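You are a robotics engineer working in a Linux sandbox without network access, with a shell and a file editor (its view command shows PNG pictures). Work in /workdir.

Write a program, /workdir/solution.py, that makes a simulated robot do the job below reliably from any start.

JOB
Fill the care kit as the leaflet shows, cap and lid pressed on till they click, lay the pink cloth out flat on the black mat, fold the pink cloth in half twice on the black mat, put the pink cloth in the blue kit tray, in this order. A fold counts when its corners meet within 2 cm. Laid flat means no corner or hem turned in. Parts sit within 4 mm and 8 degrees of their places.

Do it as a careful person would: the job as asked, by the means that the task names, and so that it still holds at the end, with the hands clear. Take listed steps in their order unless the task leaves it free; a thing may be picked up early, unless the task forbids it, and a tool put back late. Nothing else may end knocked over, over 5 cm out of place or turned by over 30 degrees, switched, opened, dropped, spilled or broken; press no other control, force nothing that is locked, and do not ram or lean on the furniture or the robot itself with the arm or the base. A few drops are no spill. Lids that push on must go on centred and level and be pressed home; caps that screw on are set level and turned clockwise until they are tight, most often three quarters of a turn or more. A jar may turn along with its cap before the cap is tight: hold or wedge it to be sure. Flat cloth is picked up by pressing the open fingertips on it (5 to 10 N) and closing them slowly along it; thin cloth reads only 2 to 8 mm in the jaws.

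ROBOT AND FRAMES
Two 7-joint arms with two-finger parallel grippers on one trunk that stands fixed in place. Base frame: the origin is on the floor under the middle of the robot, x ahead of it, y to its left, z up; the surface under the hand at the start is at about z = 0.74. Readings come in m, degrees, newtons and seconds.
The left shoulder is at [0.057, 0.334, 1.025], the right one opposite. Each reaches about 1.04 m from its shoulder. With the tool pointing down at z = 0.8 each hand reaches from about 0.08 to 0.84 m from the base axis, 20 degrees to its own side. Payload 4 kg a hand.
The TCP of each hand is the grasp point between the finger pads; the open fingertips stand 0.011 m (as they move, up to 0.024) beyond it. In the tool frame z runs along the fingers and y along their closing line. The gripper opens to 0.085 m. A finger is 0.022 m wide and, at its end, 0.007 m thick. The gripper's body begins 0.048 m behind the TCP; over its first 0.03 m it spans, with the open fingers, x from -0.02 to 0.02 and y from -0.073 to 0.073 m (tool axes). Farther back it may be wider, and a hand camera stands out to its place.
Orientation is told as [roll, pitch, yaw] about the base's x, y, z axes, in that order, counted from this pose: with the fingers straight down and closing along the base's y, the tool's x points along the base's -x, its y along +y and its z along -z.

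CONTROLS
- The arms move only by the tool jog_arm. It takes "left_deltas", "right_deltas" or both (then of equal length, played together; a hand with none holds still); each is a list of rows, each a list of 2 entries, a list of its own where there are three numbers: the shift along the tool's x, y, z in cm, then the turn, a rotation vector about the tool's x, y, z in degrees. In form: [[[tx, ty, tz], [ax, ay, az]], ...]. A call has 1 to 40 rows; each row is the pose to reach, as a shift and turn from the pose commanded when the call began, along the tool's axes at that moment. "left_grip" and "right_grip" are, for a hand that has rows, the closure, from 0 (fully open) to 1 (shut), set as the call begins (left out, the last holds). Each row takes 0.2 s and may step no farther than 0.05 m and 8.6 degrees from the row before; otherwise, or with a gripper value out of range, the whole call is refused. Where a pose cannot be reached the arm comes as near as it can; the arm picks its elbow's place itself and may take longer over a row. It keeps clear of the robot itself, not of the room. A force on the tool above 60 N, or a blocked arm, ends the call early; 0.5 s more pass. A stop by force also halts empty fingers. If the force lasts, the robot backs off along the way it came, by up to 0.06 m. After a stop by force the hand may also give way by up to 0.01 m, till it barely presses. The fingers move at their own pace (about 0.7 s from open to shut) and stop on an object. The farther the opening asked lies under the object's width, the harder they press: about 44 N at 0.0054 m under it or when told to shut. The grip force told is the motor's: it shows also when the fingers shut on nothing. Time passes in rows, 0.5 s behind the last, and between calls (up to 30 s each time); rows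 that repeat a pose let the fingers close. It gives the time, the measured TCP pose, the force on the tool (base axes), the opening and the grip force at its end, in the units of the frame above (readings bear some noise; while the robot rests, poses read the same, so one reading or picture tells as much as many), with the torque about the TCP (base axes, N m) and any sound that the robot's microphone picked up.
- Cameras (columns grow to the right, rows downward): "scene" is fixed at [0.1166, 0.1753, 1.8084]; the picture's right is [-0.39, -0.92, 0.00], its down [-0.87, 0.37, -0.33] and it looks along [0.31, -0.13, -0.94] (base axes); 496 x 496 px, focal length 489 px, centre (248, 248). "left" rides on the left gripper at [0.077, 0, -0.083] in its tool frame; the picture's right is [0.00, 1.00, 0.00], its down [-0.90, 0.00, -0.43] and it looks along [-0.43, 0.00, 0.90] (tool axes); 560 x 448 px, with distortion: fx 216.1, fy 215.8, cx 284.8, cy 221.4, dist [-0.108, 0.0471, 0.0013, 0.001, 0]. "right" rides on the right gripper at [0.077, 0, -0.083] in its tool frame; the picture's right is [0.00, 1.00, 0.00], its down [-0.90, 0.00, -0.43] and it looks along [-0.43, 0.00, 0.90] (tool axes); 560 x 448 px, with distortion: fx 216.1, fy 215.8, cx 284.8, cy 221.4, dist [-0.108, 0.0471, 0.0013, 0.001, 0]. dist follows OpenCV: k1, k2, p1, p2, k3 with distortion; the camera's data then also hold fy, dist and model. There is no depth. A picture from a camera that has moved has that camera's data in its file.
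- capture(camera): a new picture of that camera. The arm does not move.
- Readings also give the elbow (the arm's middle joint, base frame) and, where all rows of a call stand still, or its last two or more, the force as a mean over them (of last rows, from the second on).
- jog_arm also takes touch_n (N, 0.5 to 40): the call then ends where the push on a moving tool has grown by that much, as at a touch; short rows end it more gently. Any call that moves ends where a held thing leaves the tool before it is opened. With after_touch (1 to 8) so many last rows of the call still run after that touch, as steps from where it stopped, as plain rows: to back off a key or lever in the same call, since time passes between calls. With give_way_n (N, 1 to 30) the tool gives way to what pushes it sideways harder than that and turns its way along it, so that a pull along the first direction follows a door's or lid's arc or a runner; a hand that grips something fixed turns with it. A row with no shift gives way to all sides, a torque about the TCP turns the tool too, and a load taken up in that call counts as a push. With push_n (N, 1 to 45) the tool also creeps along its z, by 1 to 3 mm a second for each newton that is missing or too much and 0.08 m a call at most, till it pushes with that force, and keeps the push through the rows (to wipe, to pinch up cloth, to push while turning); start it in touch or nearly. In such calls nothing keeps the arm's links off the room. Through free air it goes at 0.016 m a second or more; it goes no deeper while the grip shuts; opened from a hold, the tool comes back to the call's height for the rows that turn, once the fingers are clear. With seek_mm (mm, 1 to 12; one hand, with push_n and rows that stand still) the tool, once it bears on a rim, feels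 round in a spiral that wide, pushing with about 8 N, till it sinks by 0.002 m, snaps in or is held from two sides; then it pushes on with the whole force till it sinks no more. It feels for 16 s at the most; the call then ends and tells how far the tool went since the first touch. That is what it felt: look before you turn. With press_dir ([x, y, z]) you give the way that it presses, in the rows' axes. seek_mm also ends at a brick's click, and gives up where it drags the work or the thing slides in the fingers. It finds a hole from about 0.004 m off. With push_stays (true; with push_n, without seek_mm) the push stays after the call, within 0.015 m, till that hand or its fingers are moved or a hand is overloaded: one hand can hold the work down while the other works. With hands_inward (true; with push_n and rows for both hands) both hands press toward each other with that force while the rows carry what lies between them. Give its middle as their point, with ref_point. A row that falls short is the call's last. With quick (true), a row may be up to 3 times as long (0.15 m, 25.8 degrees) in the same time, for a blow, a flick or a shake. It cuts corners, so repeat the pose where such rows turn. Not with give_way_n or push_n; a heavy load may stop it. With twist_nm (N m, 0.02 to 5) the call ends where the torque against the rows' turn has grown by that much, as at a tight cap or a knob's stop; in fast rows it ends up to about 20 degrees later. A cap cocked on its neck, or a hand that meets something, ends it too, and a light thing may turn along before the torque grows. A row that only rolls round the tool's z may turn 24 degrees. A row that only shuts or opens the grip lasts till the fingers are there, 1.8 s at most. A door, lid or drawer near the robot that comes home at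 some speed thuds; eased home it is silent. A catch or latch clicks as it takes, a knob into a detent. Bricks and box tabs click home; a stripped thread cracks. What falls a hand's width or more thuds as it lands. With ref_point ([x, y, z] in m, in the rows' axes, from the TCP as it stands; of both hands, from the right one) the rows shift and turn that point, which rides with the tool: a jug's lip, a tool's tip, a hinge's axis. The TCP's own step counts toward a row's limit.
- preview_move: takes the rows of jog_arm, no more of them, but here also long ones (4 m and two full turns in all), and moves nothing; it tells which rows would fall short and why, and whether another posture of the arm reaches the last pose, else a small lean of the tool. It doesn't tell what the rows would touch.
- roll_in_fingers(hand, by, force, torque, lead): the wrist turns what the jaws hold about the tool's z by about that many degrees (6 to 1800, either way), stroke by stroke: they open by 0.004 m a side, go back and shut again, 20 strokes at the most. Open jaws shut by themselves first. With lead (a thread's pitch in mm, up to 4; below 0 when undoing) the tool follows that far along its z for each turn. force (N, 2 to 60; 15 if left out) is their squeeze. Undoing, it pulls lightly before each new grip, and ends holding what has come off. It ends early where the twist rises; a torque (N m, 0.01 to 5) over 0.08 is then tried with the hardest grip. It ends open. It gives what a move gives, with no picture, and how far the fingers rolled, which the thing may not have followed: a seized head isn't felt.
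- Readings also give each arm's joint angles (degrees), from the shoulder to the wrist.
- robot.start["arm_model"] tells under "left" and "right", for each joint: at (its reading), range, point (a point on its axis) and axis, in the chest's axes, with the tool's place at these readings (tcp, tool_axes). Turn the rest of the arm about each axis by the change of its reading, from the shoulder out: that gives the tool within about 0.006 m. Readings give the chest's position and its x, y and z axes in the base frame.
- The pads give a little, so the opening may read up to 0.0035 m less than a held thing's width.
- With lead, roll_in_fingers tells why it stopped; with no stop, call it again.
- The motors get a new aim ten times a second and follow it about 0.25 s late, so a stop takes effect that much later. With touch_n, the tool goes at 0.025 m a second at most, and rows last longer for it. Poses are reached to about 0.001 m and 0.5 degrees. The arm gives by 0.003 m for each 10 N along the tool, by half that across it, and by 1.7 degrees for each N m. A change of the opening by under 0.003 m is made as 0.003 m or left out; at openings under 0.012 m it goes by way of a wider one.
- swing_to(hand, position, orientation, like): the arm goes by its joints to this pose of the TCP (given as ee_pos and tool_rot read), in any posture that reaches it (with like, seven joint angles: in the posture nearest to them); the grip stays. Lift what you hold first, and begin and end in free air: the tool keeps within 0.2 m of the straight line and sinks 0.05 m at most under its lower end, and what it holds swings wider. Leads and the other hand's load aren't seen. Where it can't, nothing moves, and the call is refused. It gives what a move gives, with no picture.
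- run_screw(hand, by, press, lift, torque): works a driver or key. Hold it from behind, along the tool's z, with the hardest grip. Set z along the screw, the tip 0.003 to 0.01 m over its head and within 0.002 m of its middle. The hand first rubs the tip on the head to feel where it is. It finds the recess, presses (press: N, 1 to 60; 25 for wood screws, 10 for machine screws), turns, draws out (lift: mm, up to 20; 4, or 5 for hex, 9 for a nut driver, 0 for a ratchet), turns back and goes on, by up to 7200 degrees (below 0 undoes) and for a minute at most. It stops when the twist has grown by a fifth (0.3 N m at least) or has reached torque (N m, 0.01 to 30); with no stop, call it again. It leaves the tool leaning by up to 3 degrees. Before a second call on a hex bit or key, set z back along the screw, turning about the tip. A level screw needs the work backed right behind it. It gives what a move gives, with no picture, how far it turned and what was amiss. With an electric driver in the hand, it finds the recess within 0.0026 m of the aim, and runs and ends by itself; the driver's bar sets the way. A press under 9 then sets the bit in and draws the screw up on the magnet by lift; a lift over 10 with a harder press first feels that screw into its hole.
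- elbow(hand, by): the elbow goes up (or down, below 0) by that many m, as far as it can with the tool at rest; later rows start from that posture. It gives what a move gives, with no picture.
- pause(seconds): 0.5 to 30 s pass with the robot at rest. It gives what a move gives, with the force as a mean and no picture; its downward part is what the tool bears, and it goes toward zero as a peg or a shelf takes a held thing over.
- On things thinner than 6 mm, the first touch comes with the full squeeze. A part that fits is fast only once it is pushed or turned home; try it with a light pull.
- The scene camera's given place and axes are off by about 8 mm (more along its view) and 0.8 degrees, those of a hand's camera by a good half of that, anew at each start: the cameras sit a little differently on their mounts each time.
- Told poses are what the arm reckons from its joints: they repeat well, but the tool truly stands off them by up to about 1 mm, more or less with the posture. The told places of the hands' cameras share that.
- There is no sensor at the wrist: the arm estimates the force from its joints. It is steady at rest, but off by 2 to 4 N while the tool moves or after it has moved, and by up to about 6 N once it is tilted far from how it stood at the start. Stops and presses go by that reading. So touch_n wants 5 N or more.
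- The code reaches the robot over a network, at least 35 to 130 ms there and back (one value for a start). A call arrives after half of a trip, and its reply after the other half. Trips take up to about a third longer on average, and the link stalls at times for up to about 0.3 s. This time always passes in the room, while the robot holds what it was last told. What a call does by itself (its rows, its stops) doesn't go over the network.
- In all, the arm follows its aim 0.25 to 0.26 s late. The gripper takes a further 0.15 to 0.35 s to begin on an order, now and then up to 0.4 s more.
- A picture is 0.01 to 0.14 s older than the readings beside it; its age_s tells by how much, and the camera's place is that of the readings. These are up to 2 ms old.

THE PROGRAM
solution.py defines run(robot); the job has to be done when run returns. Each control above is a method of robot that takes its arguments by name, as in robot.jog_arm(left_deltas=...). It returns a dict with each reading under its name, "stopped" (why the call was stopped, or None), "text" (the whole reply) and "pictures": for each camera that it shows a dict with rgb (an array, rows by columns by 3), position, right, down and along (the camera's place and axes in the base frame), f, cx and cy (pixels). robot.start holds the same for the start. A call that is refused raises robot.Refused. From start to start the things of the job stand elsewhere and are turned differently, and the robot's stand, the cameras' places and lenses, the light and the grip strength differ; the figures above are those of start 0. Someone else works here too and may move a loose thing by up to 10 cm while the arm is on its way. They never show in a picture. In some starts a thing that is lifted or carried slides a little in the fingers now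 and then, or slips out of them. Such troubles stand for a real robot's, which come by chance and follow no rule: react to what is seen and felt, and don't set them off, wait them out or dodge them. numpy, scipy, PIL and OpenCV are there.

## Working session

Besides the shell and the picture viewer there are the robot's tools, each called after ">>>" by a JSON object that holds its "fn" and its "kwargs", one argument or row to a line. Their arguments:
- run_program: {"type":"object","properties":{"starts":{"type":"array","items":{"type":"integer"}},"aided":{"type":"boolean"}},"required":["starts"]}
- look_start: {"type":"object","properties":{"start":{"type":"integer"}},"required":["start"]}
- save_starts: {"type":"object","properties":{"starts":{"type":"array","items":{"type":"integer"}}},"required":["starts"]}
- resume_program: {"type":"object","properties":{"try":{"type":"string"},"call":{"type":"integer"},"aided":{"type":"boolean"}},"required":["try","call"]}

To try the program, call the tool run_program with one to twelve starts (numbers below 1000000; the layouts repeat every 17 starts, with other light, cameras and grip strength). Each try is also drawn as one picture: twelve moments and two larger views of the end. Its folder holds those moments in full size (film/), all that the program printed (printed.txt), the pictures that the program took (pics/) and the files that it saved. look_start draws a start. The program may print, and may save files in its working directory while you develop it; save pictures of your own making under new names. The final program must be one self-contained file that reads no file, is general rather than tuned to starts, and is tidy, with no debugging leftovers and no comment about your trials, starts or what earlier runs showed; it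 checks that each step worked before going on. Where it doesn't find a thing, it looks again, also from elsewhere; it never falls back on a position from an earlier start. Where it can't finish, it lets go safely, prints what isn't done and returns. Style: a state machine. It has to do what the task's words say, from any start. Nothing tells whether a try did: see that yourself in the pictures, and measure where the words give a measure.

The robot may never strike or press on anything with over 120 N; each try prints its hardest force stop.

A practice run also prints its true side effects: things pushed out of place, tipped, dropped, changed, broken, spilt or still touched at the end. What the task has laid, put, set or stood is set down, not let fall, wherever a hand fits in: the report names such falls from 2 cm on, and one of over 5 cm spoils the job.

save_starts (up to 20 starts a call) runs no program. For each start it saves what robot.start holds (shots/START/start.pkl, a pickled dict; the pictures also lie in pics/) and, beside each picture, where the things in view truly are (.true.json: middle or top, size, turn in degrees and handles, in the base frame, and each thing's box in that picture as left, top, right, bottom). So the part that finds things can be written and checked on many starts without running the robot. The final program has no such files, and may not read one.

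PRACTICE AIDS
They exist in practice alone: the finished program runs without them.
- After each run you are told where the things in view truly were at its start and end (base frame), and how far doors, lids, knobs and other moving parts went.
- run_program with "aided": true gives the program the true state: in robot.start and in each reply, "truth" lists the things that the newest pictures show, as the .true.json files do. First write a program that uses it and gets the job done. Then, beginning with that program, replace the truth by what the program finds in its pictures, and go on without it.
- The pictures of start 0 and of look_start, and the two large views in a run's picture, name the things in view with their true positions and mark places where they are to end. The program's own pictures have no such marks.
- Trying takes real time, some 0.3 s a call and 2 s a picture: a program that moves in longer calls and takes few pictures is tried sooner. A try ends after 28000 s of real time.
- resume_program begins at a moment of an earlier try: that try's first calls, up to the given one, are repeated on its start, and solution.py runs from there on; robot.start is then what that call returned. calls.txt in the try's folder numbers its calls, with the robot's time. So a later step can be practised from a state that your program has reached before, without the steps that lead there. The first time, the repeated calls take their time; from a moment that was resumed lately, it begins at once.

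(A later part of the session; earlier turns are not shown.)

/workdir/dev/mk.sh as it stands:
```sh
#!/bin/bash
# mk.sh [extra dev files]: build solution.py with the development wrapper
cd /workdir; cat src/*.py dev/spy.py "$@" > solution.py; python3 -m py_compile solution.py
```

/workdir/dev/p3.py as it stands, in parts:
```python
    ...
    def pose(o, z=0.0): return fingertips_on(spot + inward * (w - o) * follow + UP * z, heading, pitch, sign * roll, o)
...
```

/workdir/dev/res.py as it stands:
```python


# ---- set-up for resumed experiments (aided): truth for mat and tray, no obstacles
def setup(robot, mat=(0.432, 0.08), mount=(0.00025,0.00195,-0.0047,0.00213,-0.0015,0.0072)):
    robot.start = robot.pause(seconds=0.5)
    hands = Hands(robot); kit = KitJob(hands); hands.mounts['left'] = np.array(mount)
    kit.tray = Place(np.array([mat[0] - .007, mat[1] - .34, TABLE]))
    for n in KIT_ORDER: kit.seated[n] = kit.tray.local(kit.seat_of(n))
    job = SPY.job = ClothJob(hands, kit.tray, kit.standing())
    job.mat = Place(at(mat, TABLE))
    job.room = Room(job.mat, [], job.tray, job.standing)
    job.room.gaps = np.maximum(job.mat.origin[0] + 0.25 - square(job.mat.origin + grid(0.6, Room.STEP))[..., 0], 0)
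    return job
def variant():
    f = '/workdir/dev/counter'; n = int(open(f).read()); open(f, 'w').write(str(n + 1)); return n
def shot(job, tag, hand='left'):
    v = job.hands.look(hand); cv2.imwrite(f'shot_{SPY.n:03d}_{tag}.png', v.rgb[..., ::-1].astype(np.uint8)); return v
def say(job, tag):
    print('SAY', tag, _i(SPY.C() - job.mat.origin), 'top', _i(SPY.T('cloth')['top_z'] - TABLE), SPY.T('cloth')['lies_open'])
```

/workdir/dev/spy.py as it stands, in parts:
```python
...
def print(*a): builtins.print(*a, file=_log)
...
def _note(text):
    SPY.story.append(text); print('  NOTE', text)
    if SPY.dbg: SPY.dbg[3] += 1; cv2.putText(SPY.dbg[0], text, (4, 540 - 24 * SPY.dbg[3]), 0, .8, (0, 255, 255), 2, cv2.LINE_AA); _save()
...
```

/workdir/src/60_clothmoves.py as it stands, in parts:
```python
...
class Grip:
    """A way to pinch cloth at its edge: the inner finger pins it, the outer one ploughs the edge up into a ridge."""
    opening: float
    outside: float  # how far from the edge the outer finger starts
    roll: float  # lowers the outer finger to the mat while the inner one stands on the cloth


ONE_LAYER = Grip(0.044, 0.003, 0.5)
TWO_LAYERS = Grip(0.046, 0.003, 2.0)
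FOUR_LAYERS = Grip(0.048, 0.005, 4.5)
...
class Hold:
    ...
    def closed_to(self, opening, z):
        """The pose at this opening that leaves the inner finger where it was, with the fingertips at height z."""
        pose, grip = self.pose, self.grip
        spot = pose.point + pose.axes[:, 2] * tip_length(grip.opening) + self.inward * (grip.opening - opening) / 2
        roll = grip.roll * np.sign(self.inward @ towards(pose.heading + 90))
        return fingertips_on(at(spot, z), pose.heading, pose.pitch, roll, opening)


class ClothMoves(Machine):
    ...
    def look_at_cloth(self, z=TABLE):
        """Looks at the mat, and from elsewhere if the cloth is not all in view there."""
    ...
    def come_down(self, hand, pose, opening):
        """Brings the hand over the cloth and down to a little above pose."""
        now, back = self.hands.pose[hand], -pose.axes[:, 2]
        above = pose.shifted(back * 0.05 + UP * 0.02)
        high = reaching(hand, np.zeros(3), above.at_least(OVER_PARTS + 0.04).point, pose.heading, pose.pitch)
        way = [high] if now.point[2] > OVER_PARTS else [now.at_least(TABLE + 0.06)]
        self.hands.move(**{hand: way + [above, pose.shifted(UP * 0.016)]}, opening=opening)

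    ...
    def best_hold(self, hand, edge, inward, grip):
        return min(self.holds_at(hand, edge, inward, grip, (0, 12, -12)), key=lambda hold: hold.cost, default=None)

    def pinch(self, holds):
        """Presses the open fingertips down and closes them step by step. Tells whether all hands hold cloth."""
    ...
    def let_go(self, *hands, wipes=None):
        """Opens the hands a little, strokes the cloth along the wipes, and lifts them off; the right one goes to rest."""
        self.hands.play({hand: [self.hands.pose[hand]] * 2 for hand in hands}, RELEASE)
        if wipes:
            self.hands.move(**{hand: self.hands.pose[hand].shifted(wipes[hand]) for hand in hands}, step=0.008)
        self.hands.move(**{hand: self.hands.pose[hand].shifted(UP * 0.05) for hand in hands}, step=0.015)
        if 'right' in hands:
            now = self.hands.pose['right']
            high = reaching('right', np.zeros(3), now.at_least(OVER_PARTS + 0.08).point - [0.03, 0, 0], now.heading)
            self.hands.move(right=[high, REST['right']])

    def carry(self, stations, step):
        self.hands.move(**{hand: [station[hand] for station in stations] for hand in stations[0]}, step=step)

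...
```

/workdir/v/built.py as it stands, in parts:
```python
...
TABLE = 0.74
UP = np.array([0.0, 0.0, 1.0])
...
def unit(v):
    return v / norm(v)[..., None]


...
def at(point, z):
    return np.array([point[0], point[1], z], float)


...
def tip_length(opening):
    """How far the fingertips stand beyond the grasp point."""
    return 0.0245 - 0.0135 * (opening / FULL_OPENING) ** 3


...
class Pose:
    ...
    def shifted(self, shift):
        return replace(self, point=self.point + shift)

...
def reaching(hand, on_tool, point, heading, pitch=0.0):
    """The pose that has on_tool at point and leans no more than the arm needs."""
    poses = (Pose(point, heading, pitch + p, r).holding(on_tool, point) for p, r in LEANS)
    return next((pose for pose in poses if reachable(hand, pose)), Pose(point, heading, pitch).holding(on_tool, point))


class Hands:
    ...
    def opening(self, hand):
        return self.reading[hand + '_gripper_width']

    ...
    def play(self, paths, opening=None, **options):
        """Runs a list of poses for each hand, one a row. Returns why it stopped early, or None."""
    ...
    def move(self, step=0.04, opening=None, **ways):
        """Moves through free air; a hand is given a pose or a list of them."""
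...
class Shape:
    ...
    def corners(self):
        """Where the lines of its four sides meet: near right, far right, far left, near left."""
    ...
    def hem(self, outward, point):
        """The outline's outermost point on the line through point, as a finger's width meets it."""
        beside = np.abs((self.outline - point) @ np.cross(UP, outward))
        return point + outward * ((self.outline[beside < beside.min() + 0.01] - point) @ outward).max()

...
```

```bash
cd /workdir
python3 - <<'E'
p='src/60_clothmoves.py'; s=open(p).read()
s=s.replace('''    roll: float  # lowers the outer finger to the mat while the inner one stands on the cloth
''','''    roll: float  # lowers the outer finger to the mat while the inner one stands on the cloth
    follow: float = 0.5  # 0.5 keeps the inner finger in its place while they close, 0 their middle
''')
s=s.replace("self.inward * (grip.opening - opening) / 2","self.inward * (grip.opening - opening) * grip.follow")
s=s.replace("TWO_LAYERS = ","MIDDLE = Grip(0.042, 0.021, 0.0, 0.0)\nTWO_LAYERS = ")
s=s.replace('''            self.hands.move(**{hand: self.hands.pose[hand].shifted(wipes[hand]) for hand in hands}, step=0.008)''',
'''            now = self.hands.pose
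            self.hands.move(**{hand: reaching(hand, [0, 0, tip_length(0)], now[hand].tip + wipes[hand], now[hand].heading)
                               for hand in hands}, step=0.008)''')
open(p,'w').write(s)
E
cat > dev/p4.py <<'E'
def over(job, tag, z=.003):
    job.look_at_cloth(TABLE + z); say(job, tag); _note(tag)
def trail(job, holds, onward, end, wipe=0.025, drag=0.035, top=0.165, low=0.006, film=True):
    """lift the doubled cloth, and trail it down so that the held line ends at end (middle of the hands)"""
    H = job.hands; tips = {h: H.pose[h].tip for h in holds}; mid = at(np.mean(list(tips.values()), 0), TABLE)
    def st(p, z): return {h: reaching(h, [0, 0, tip_length(0)], at(tips[h] - mid + p, TABLE + z), holds[h].pose.heading) for h in holds}
    job.carry([st(mid, .04)], .012); say(job, f'lifted jaws {[H.opening(h) for h in holds]}'); film and shot(job, 'lift')
    begin = end - onward * (0.133 + drag)
    job.carry([st(mid, top), st(begin - onward * .02, top)], .02); say(job, 'hanging'); film and shot(job, 'hang')
    job.carry([st(begin, .128), st(begin + onward * .07, .07), st(end - onward * .025, .02), st(end, low)], .015); say(job, 'down'); film and shot(job, 'down')
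    job.let_go(*holds, wipes={h: onward * wipe for h in holds})
def fold1(job, grip=MIDDLE, inset=0.055, **kw):
    nr, fr, fl, nl = job.shape.corners(); r, l = (nr + fr) / 2, (nl + fl) / 2; across = unit(l - r); onward = np.cross(across, UP)
    holds = {'left': job.best_hold('left', l - across * inset, onward, grip), 'right': job.best_hold('right', r + across * inset, onward, grip)}
    job.pinch(holds); say(job, f'pinched {[job.hands.opening(h) for h in holds]}')
    trail(job, holds, onward, at((l + r) / 2, TABLE) + onward * .07, **kw); over(job, 'fold1')
def regrip(job, hand, point, closing, height=.004, opening=.04):
    H = job.hands; hold = job.best_hold(hand, point, closing, Grip(opening, opening / 2, 0, 0))
    job.come_down(hand, hold.closed_to(opening, TABLE + .01), opening); H.move(**{hand: hold.closed_to(opening, TABLE + height)}, step=.006)
    for o in (.028, .016): H.play({hand: [hold.closed_to(o, TABLE + height)]}, o)
    H.play({hand: [hold.closed_to(.004, TABLE + height)] * 3}, 0.0); return hold
def fold2(job, grip=MIDDLE, inside=0.006, second=0.075, lift=0.0, **kw):
    H = job.hands; nr, fr, fl, nl = job.shape.corners(); along = unit(at(nr + fr - nl - fl, 0)); back = np.cross(along, UP)
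    spine = job.shape.hem(-back, (fr + fl) / 2)
    hold = job.best_hold('left', spine + back * inside, along, grip); job.pinch({'left': hold}); say(job, f'pinched {H.opening("left")}'); shot(job, 'pinch')
    if second:
        if lift: q = H.pose['left']; H.move(left=[q.shifted(UP * lift), q], step=.01)
        job.let_go('left'); over(job, 'ridge')
        hold = regrip(job, 'left', spine + back * second, along); say(job, f'regripped {H.opening("left")}')
    trail(job, {'left': hold}, along, at(H.pose['left'].tip, TABLE) + along * .07, **kw); over(job, 'fold2', .005)
E
cat > dev/e23.py <<'E'
def _run(robot):
    job = setup(robot); over(job, 'start', 0); fold1(job); print('SAY call', SPY.n); fold2(job)
E
dev/mk.sh dev/res.py dev/p4.py dev/e23.py
```

```text
(no output)
```

>>> {"fn": "resume_program", "kwargs": {
  "try": "011_start16",
  "call": 75,
  "aided": true
}}

```text
start 16: the program ran to its end; ended at 268 s after 56 calls; force stops 0; side effects: none; picture: runs/052_start16/film.png
truly, at the start (base frame, m): blue mist bottle middle [0.272, -0.573, 0.784], turned 11.0 degrees; red dust blower middle [0.515, -0.448, 0.784], turned 177.0 degrees; silver polish tin middle [0.275, -0.458, 0.755], turned -63.0 degrees; brown dropper bottle middle [0.399, -0.407, 0.774], turned 155.0 degrees; green swab tube middle [0.582, -0.399, 0.773], turned -68.0 degrees; yellow port brush middle [0.44, -0.506, 0.77], turned -65.0 degrees; orange pump cap middle [0.391, -0.458, 0.754], turned -70.0 degrees; purple tin lid middle [0.362, -0.528, 0.745], turned 7.0 degrees; pink cloth middle [0.716, 0.1, 0.761], its own corners [[0.788, 0.025, 0.748], [0.738, 0.111, 0.743], [0.696, 0.21, 0.741], [0.672, 0.021, 0.742]], 29% lying open; black mat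 top [0.432, 0.08, 0.74], turned -90.0 degrees; kit case top [0.472, -0.26, 0.744], turned -90.0 degrees; blue kit tray middle [0.425, -0.26, 0.752], turned -90.0 degrees; pocketed middle frame middle [0.447, -0.675, 0.756], turned -90.0 degrees; care kit leaflet middle [0.731, -0.249, 0.873], turned -84.0 degrees; wide parts rest middle [0.447, -0.725, 0.746], turned -90.0 degrees
truly, at the end (base frame, m): blue mist bottle middle [0.272, -0.573, 0.784], turned 11.0 degrees; red dust blower middle [0.515, -0.448, 0.784], turned 177.0 degrees; silver polish tin middle [0.275, -0.458, 0.755], turned -63.0 degrees; brown dropper bottle middle [0.399, -0.407, 0.774], turned 155.0 degrees; green swab tube middle [0.582, -0.399, 0.773], turned -68.0 degrees; yellow port brush middle [0.44, -0.506, 0.77], turned -65.0 degrees; orange pump cap middle [0.391, -0.458, 0.754], turned -70.0 degrees; purple tin lid middle [0.362, -0.528, 0.745], turned 7.0 degrees; pink cloth middle [0.42, 0.09, 0.755], its own corners [[0.346, 0.127, 0.741], [0.458, 0.058, 0.741], [0.416, 0.211, 0.741], [0.339, 0.123, 0.743]], 30% lying open; black mat top [0.432, 0.08, 0.74], turned -90.0 degrees; kit case top [0.472, -0.26, 0.744], turned -90.0 degrees; blue kit tray middle [0.425, -0.26, 0.752], turned -90.0 degrees; pocketed middle frame middle [0.447, -0.675, 0.756], turned -90.0 degrees; care kit leaflet middle [0.731, -0.249, 0.873], turned -84.0 degrees; wide parts rest middle [0.447, -0.725, 0.746], turned -90.0 degrees
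99 start P1.8/2.1 48 fold1 P2.1 45 ridge 27 fold2
```

```bash
cd /workdir && grep SAY runs/052*/log.txt; ls src dev; wc -l src/*.py
```

```text
SAY start [[-176, -159, 1], [120, -155, 9], [107, 132, 12], [-184, 135, 5]] top 13 1.0
SAY pinched [0.0018, 0.0021] [[-157, -160, 1], [101, -152, 8], [81, 140, 5], [-164, 136, 4]] top 24 0.87
SAY lifted jaws [0.0018, 0.0021] [[-146, -162, 1], [91, -150, 8], [68, 141, 3], [-159, 133, 6]] top 58 0.8
SAY hanging [[-155, -163, 38], [-127, -151, 33], [-161, 135, 61], [-183, 126, 57]] top 182 0.13
SAY down [[-86, -161, 2], [-89, -150, 1], [-75, 142, 1], [-99, 133, 10]] top 25 0.48
SAY fold1 [[-85, -158, 3], [-88, -150, 1], [-74, 143, 1], [-85, 139, 4]] top 22 0.49
SAY call 26
SAY pinched 0.0021 [[-74, -146, 5], [-81, -150, 1], [-61, 140, 1], [-72, 125, 6]] top 37 0.45
SAY ridge [[-78, -146, 4], [-81, -150, 1], [-62, 141, 1], [-73, 126, 6]] top 19 0.47
SAY regripped 0.0018 [[-80, -141, 5], [-81, -149, 1], [-62, 141, 1], [-76, 122, 8]] top 21 0.47
SAY lifted jaws [0.0018] [[-87, -127, 6], [-81, -149, 1], [-62, 141, 1], [-83, 108, 8]] top 56 0.47
SAY hanging [[-96, 107, 40], [26, -21, 1], [-24, 132, 1], [-80, 124, 34]] top 180 0.2
SAY down [[-85, 47, 1], [26, -22, 1], [-16, 131, 1], [-87, 45, 3]] top 53 0.28
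SAY fold2 [[-86, 47, 1], [26, -22, 1], [-16, 131, 1], [-93, 43, 3]] top 49 0.3
dev:
base3.py
base5.py
base8.py
counter
e11.py
e12.py
e13.py
e14.py
e15.py
e16.py
e17.py
e18.py
e19.py
e20.py
e21.py
e22.py
e23.py
evalspot.py
exp1.py
exp10.py
exp2.py
exp3.py
exp4.py
exp5.py
exp6.py
exp7.py
exp8.py
exp9.py
f2.py
inhand.py
lib0.py
lib1.py
look1.py
mk.sh
mm.py
mo.py
mont.py
nokit.py
off.py
old_built.py
p2.py
p3.py
p4.py
res.py
spy.py
src_ctx5
t1.py
vis1.py
zoom.py
zs.py

src:
00_head.py
10_hands.py
20_view.py
30_kitsee.py
40_cloth.py
50_job.py
60_clothmoves.py
61_clothjob.py
90_run.py
   85 src/00_head.py
  185 src/10_hands.py
  161 src/20_view.py
  182 src/30_kitsee.py
  197 src/40_cloth.py
  238 src/50_job.py
  211 src/60_clothmoves.py
  188 src/61_clothjob.py
   10 src/90_run.py
 1457 total
```

```bash
cd /workdir && cat src/00_head.py src/10_hands.py
```

```text
"""Fills the care kit, then lays the pink cloth flat, folds it twice and puts it in the tray.

The job is a state machine (class Job). Every state looks before it acts and looks again
afterwards; what it sees decides which state comes next. Lengths are in m, angles in degrees.
"""
import itertools
import math
from dataclasses import dataclass, replace

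import cv2
import numpy as np
from scipy.ndimage import distance_transform_edt, gaussian_filter1d, map_coordinates
from scipy.optimize import least_squares
from scipy.spatial.transform import Rotation

TABLE = 0.74
UP = np.array([0.0, 0.0, 1.0])
SHOULDER = {'left': np.array([0.06, 0.33, 1.025]), 'right': np.array([0.06, -0.33, 1.025])}
CAMERA_ON_TOOL = np.array([0.077, 0.0, -0.083])
FULL_OPENING = 0.085


# ---------------------------------------------------------------------------- geometry

def norm(v):
    return np.linalg.norm(v, axis=-1)


def unit(v):
    return v / norm(v)[..., None]


def bearing(v):
    return math.degrees(math.atan2(v[1], v[0]))


def towards(angle):
    return np.array([math.cos(math.radians(angle)), math.sin(math.radians(angle)), 0.0])


def wrap(angle):
    return (angle + 180) % 360 - 180


def at(point, z):
    return np.array([point[0], point[1], z], float)


def spin(angle):
    c, s, _ = towards(angle)
    return np.array([[c, -s, 0], [s, c, 0], [0, 0, 1]])


def ring(count):
    """Level unit vectors all the way round."""
    return np.array([towards(360 * k / count) for k in range(count)])


def grid(half, step):
    """Level offsets that cover a square, row by row."""
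    ticks = np.arange(-half, half + step / 2, step)
    return np.stack(np.meshgrid(ticks, ticks, [0.0], indexing='ij'), -1).reshape(-1, 3)


def square(values):
    """Values that belong to a grid, as an image."""
    return values.reshape(2 * (math.isqrt(len(values)),) + values.shape[1:])


def ramp(value, zero, one):
    """0 at zero, 1 at one, a straight line between them."""
    return np.clip((value - zero) / (one - zero), 0, 1)


@dataclass(frozen=True, eq=False)
class Place:
    """Where a flat thing lies and how it is turned."""
    origin: np.ndarray
    turn: float = 0.0

    def world(self, local):
        return self.origin + np.asarray(local) @ spin(self.turn).T

    def local(self, point):
        return (point - self.origin) @ spin(self.turn)


# ---------------------------------------------------------------------------- hands

SHORT = 'the hand fell short'


class Interrupted(Exception):
    """A move did not get where it should: something was in the way, or left the fingers."""


class GiveUp(Exception):
    """The job cannot be finished."""


def tip_length(opening):
    """How far the fingertips stand beyond the grasp point."""
    return 0.0245 - 0.0135 * (opening / FULL_OPENING) ** 3


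def hand_pieces(opening):
    """Points all over each piece of the hand (fingers, body, wrist, camera), in the tool's axes."""
    gap, tip = opening / 2, tip_length(opening)
    boxes = [((-0.011, 0.011), (gap, gap + 0.008), (-0.016, tip)),
             ((-0.012, 0.012), (gap, gap + 0.018), (-0.026, -0.012)),
             ((-0.020, 0.020), (gap * 0.8, gap + 0.032), (-0.048, -0.026)),
             ((-0.020, 0.020), (0, 0.073), (-0.080, -0.048)),
             ((-0.040, 0.040), (0, 0.060), (-0.200, -0.080)),
             ((0.040, 0.100), (0, 0.030), (-0.120, -0.066))]
    halves = [np.array(list(itertools.product(*(np.linspace(low, high, 2 + int((high - low) / 0.014))
                                                for low, high in box)))) for box in boxes]
    return [half * [1, side, 1] for half in halves for side in (1, -1)]


@dataclass(frozen=True, eq=False)
class Pose:
    """A hand's grasp point. Its camera stands out toward heading and the fingers close across that;
    pitch leans the fingers toward the heading, roll to the left of it."""
    point: np.ndarray
    heading: float = 0.0
    pitch: float = 0.0
    roll: float = 0.0

    @property
    def angles(self):
        return np.array([self.heading, self.pitch, self.roll])

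    @property
    def axes(self):
        turn = Rotation.from_euler('xyz', [self.roll, -self.pitch, self.heading], degrees=True)
        return turn.as_matrix() * [1, -1, -1]

    @property
    def tip(self):
        return self.point + self.axes[:, 2] * tip_length(0)

    def shifted(self, shift):
        return replace(self, point=self.point + shift)

    def at_least(self, z):
        return self.shifted(UP * max(0, z - self.point[2]))

    def holding(self, on_tool, point):
        """The same attitude, with the point on_tool (in the tool's axes) at point."""
        return replace(self, point=point - self.axes @ on_tool)

    def blend(self, other, share):
        return Pose(self.point + (other.point - self.point) * share,
                    *(self.angles + (other.angles - self.angles) * share))


def azimuth(hand, point):
    return bearing(point - SHOULDER[hand])


def reachable(hand, pose):
    wrist = norm(pose.point - 0.31 * pose.axes[:, 2] - SHOULDER[hand])
    return 0.28 < wrist < 0.712 and abs(pose.heading - azimuth(hand, pose.point)) <= 135


LEANS = sorted(itertools.product(range(-60, 61, 3), repeat=2), key=lambda lean: math.hypot(*lean))


def reaching(hand, on_tool, point, heading, pitch=0.0):
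    """The pose that has on_tool at point and leans no more than the arm needs."""
    poses = (Pose(point, heading, pitch + p, r).holding(on_tool, point) for p, r in LEANS)
    return next((pose for pose in poses if reachable(hand, pose)), Pose(point, heading, pitch).holding(on_tool, point))


class Hands:
    """Both arms, moved in base coordinates."""

    def __init__(self, robot):
        self.robot = robot
        self.reading = robot.start
        self.mounts = {hand: np.zeros(6) for hand in SHOULDER}
        self.pose = {hand: self.measured(hand) for hand in SHOULDER}  # as last commanded

    def measured(self, hand):
        point = np.array(self.reading[hand + '_ee_pos'], float)
        roll, pitch, yaw = self.reading[hand + '_tool_rot']
        ahead = azimuth(hand, point)
        return Pose(point, ahead + wrap(yaw + 180 - ahead), pitch, -roll)

    def track(self, hand, aim):
        """Keeps the commanded pose, and lets the readings slowly correct it."""
        now = self.measured(hand)
        close = norm(now.point - aim.point) < 0.002 and norm(now.angles - aim.angles) < 1.2
        self.pose[hand] = aim.blend(now, 0.2) if close else now

    def opening(self, hand):
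        return self.reading[hand + '_gripper_width']

    def look(self, hand):
        picture = self.robot.capture(camera=hand)['pictures'][hand]
        return View(picture, self.measured(hand), self.opening(hand), self.mounts[hand])

    def heard_click(self):
        return any(word in self.reading['text'].partition('heard')[2] for word in ('snap', 'click'))

    def play(self, paths, opening=None, **options):
        """Runs a list of poses for each hand, one a row. Returns why it stopped early, or None."""
        for first in range(0, len(next(iter(paths.values()))), 40):
            call = {}
            for hand, path in paths.items():
                now = self.pose[hand]
                call[hand + '_deltas'] = [[((pose.point - now.point) @ now.axes * 100).tolist(),
                                           Rotation.from_matrix(now.axes.T @ pose.axes).as_rotvec(degrees=True).tolist()]
                                          for pose in path[first:first + 40]]
                if opening is not None:
                    call[hand + '_grip'] = float(np.clip(1 - opening / FULL_OPENING, 0, 1))
            self.reading = self.robot.jog_arm(**call, **options)
            for hand, path in paths.items():
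                aim = path[first:first + 40][-1]
                self.track(hand, aim)
                if self.reading['stopped'] or norm(self.pose[hand].point - aim.point) > 0.008 and 'push_n' not in options:
                    return self.reading['stopped'] or SHORT
        return None

    def paths(self, ways, step):
        """Straight lines through each hand's waypoints, cut into rows that keep the hands in step."""
        ways = {hand: [self.pose[hand]] + (way if isinstance(way, list) else [way]) for hand, way in ways.items()}
        paths = {hand: [] for hand in ways}
        for k in range(1, len(next(iter(ways.values())))):
            rows = max(math.ceil(max(norm(way[k].point - way[k - 1].point) / step,
                                     norm(way[k].angles - way[k - 1].angles) / 7.2, 0.01)) for way in ways.values())
            for hand, way in ways.items():
                paths[hand] += [way[k - 1].blend(way[k], (row + 1) / rows) for row in range(rows)]
        return paths

    def move(self, step=0.04, opening=None, **ways):
        """Moves through free air; a hand is given a pose or a list of them."""
        paths = self.paths(ways, step)
        stopped = self.play({hand: path + path[-1:] for hand, path in paths.items()}, opening)
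        if stopped == SHORT:  # after a press the arm's aim lies deeper than its readings
            stopped = self.play(self.paths({hand: path[-1] for hand, path in paths.items()}, step), opening)
        if stopped:
            raise Interrupted(stopped)

    def feel(self, hand, pose, force=6):
        """Moves slowly toward pose; tells whether the hand met something on the way."""
        return bool(self.play(self.paths({hand: pose}, 0.004), touch_n=force))

    def press(self, hand, force, rows, opening=None, **options):
        """Presses straight down through the rows: a list of poses, or a number of rows to stand still for."""
        now = self.pose[hand]
        path = [now] * rows if isinstance(rows, int) else rows
        return self.play({hand: path}, opening, push_n=force, press_dir=(-UP @ now.axes).tolist(), **options)

    def bear_down(self, paths, opening=None):
        """Aims the hands at poses within the table, so that the arms' give sets the force on it."""
        self.play(paths, opening)
        if not self.reading['stopped']:
            self.pose.update({hand: path[-1] for hand, path in paths.items()})

    def set_opening(self, opening, *hands):
        self.play({hand: [self.pose[hand]] for hand in hands}, opening)

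    def swing(self, hand, pose):
        """Goes to pose by the joints, elbow up and the wrist in the middle of its range."""
        sign, ahead = (1 if hand == 'right' else -1), azimuth(hand, pose.point)
        self.reading = self.robot.swing_to(
            hand=hand, position=pose.point.tolist(), orientation=[-pose.roll, pose.pitch, wrap(pose.heading + 180)],
            like=[sign * ahead, 0, 0, 105, 0, 55, sign * (pose.heading - ahead)])
        self.track(hand, pose)
```

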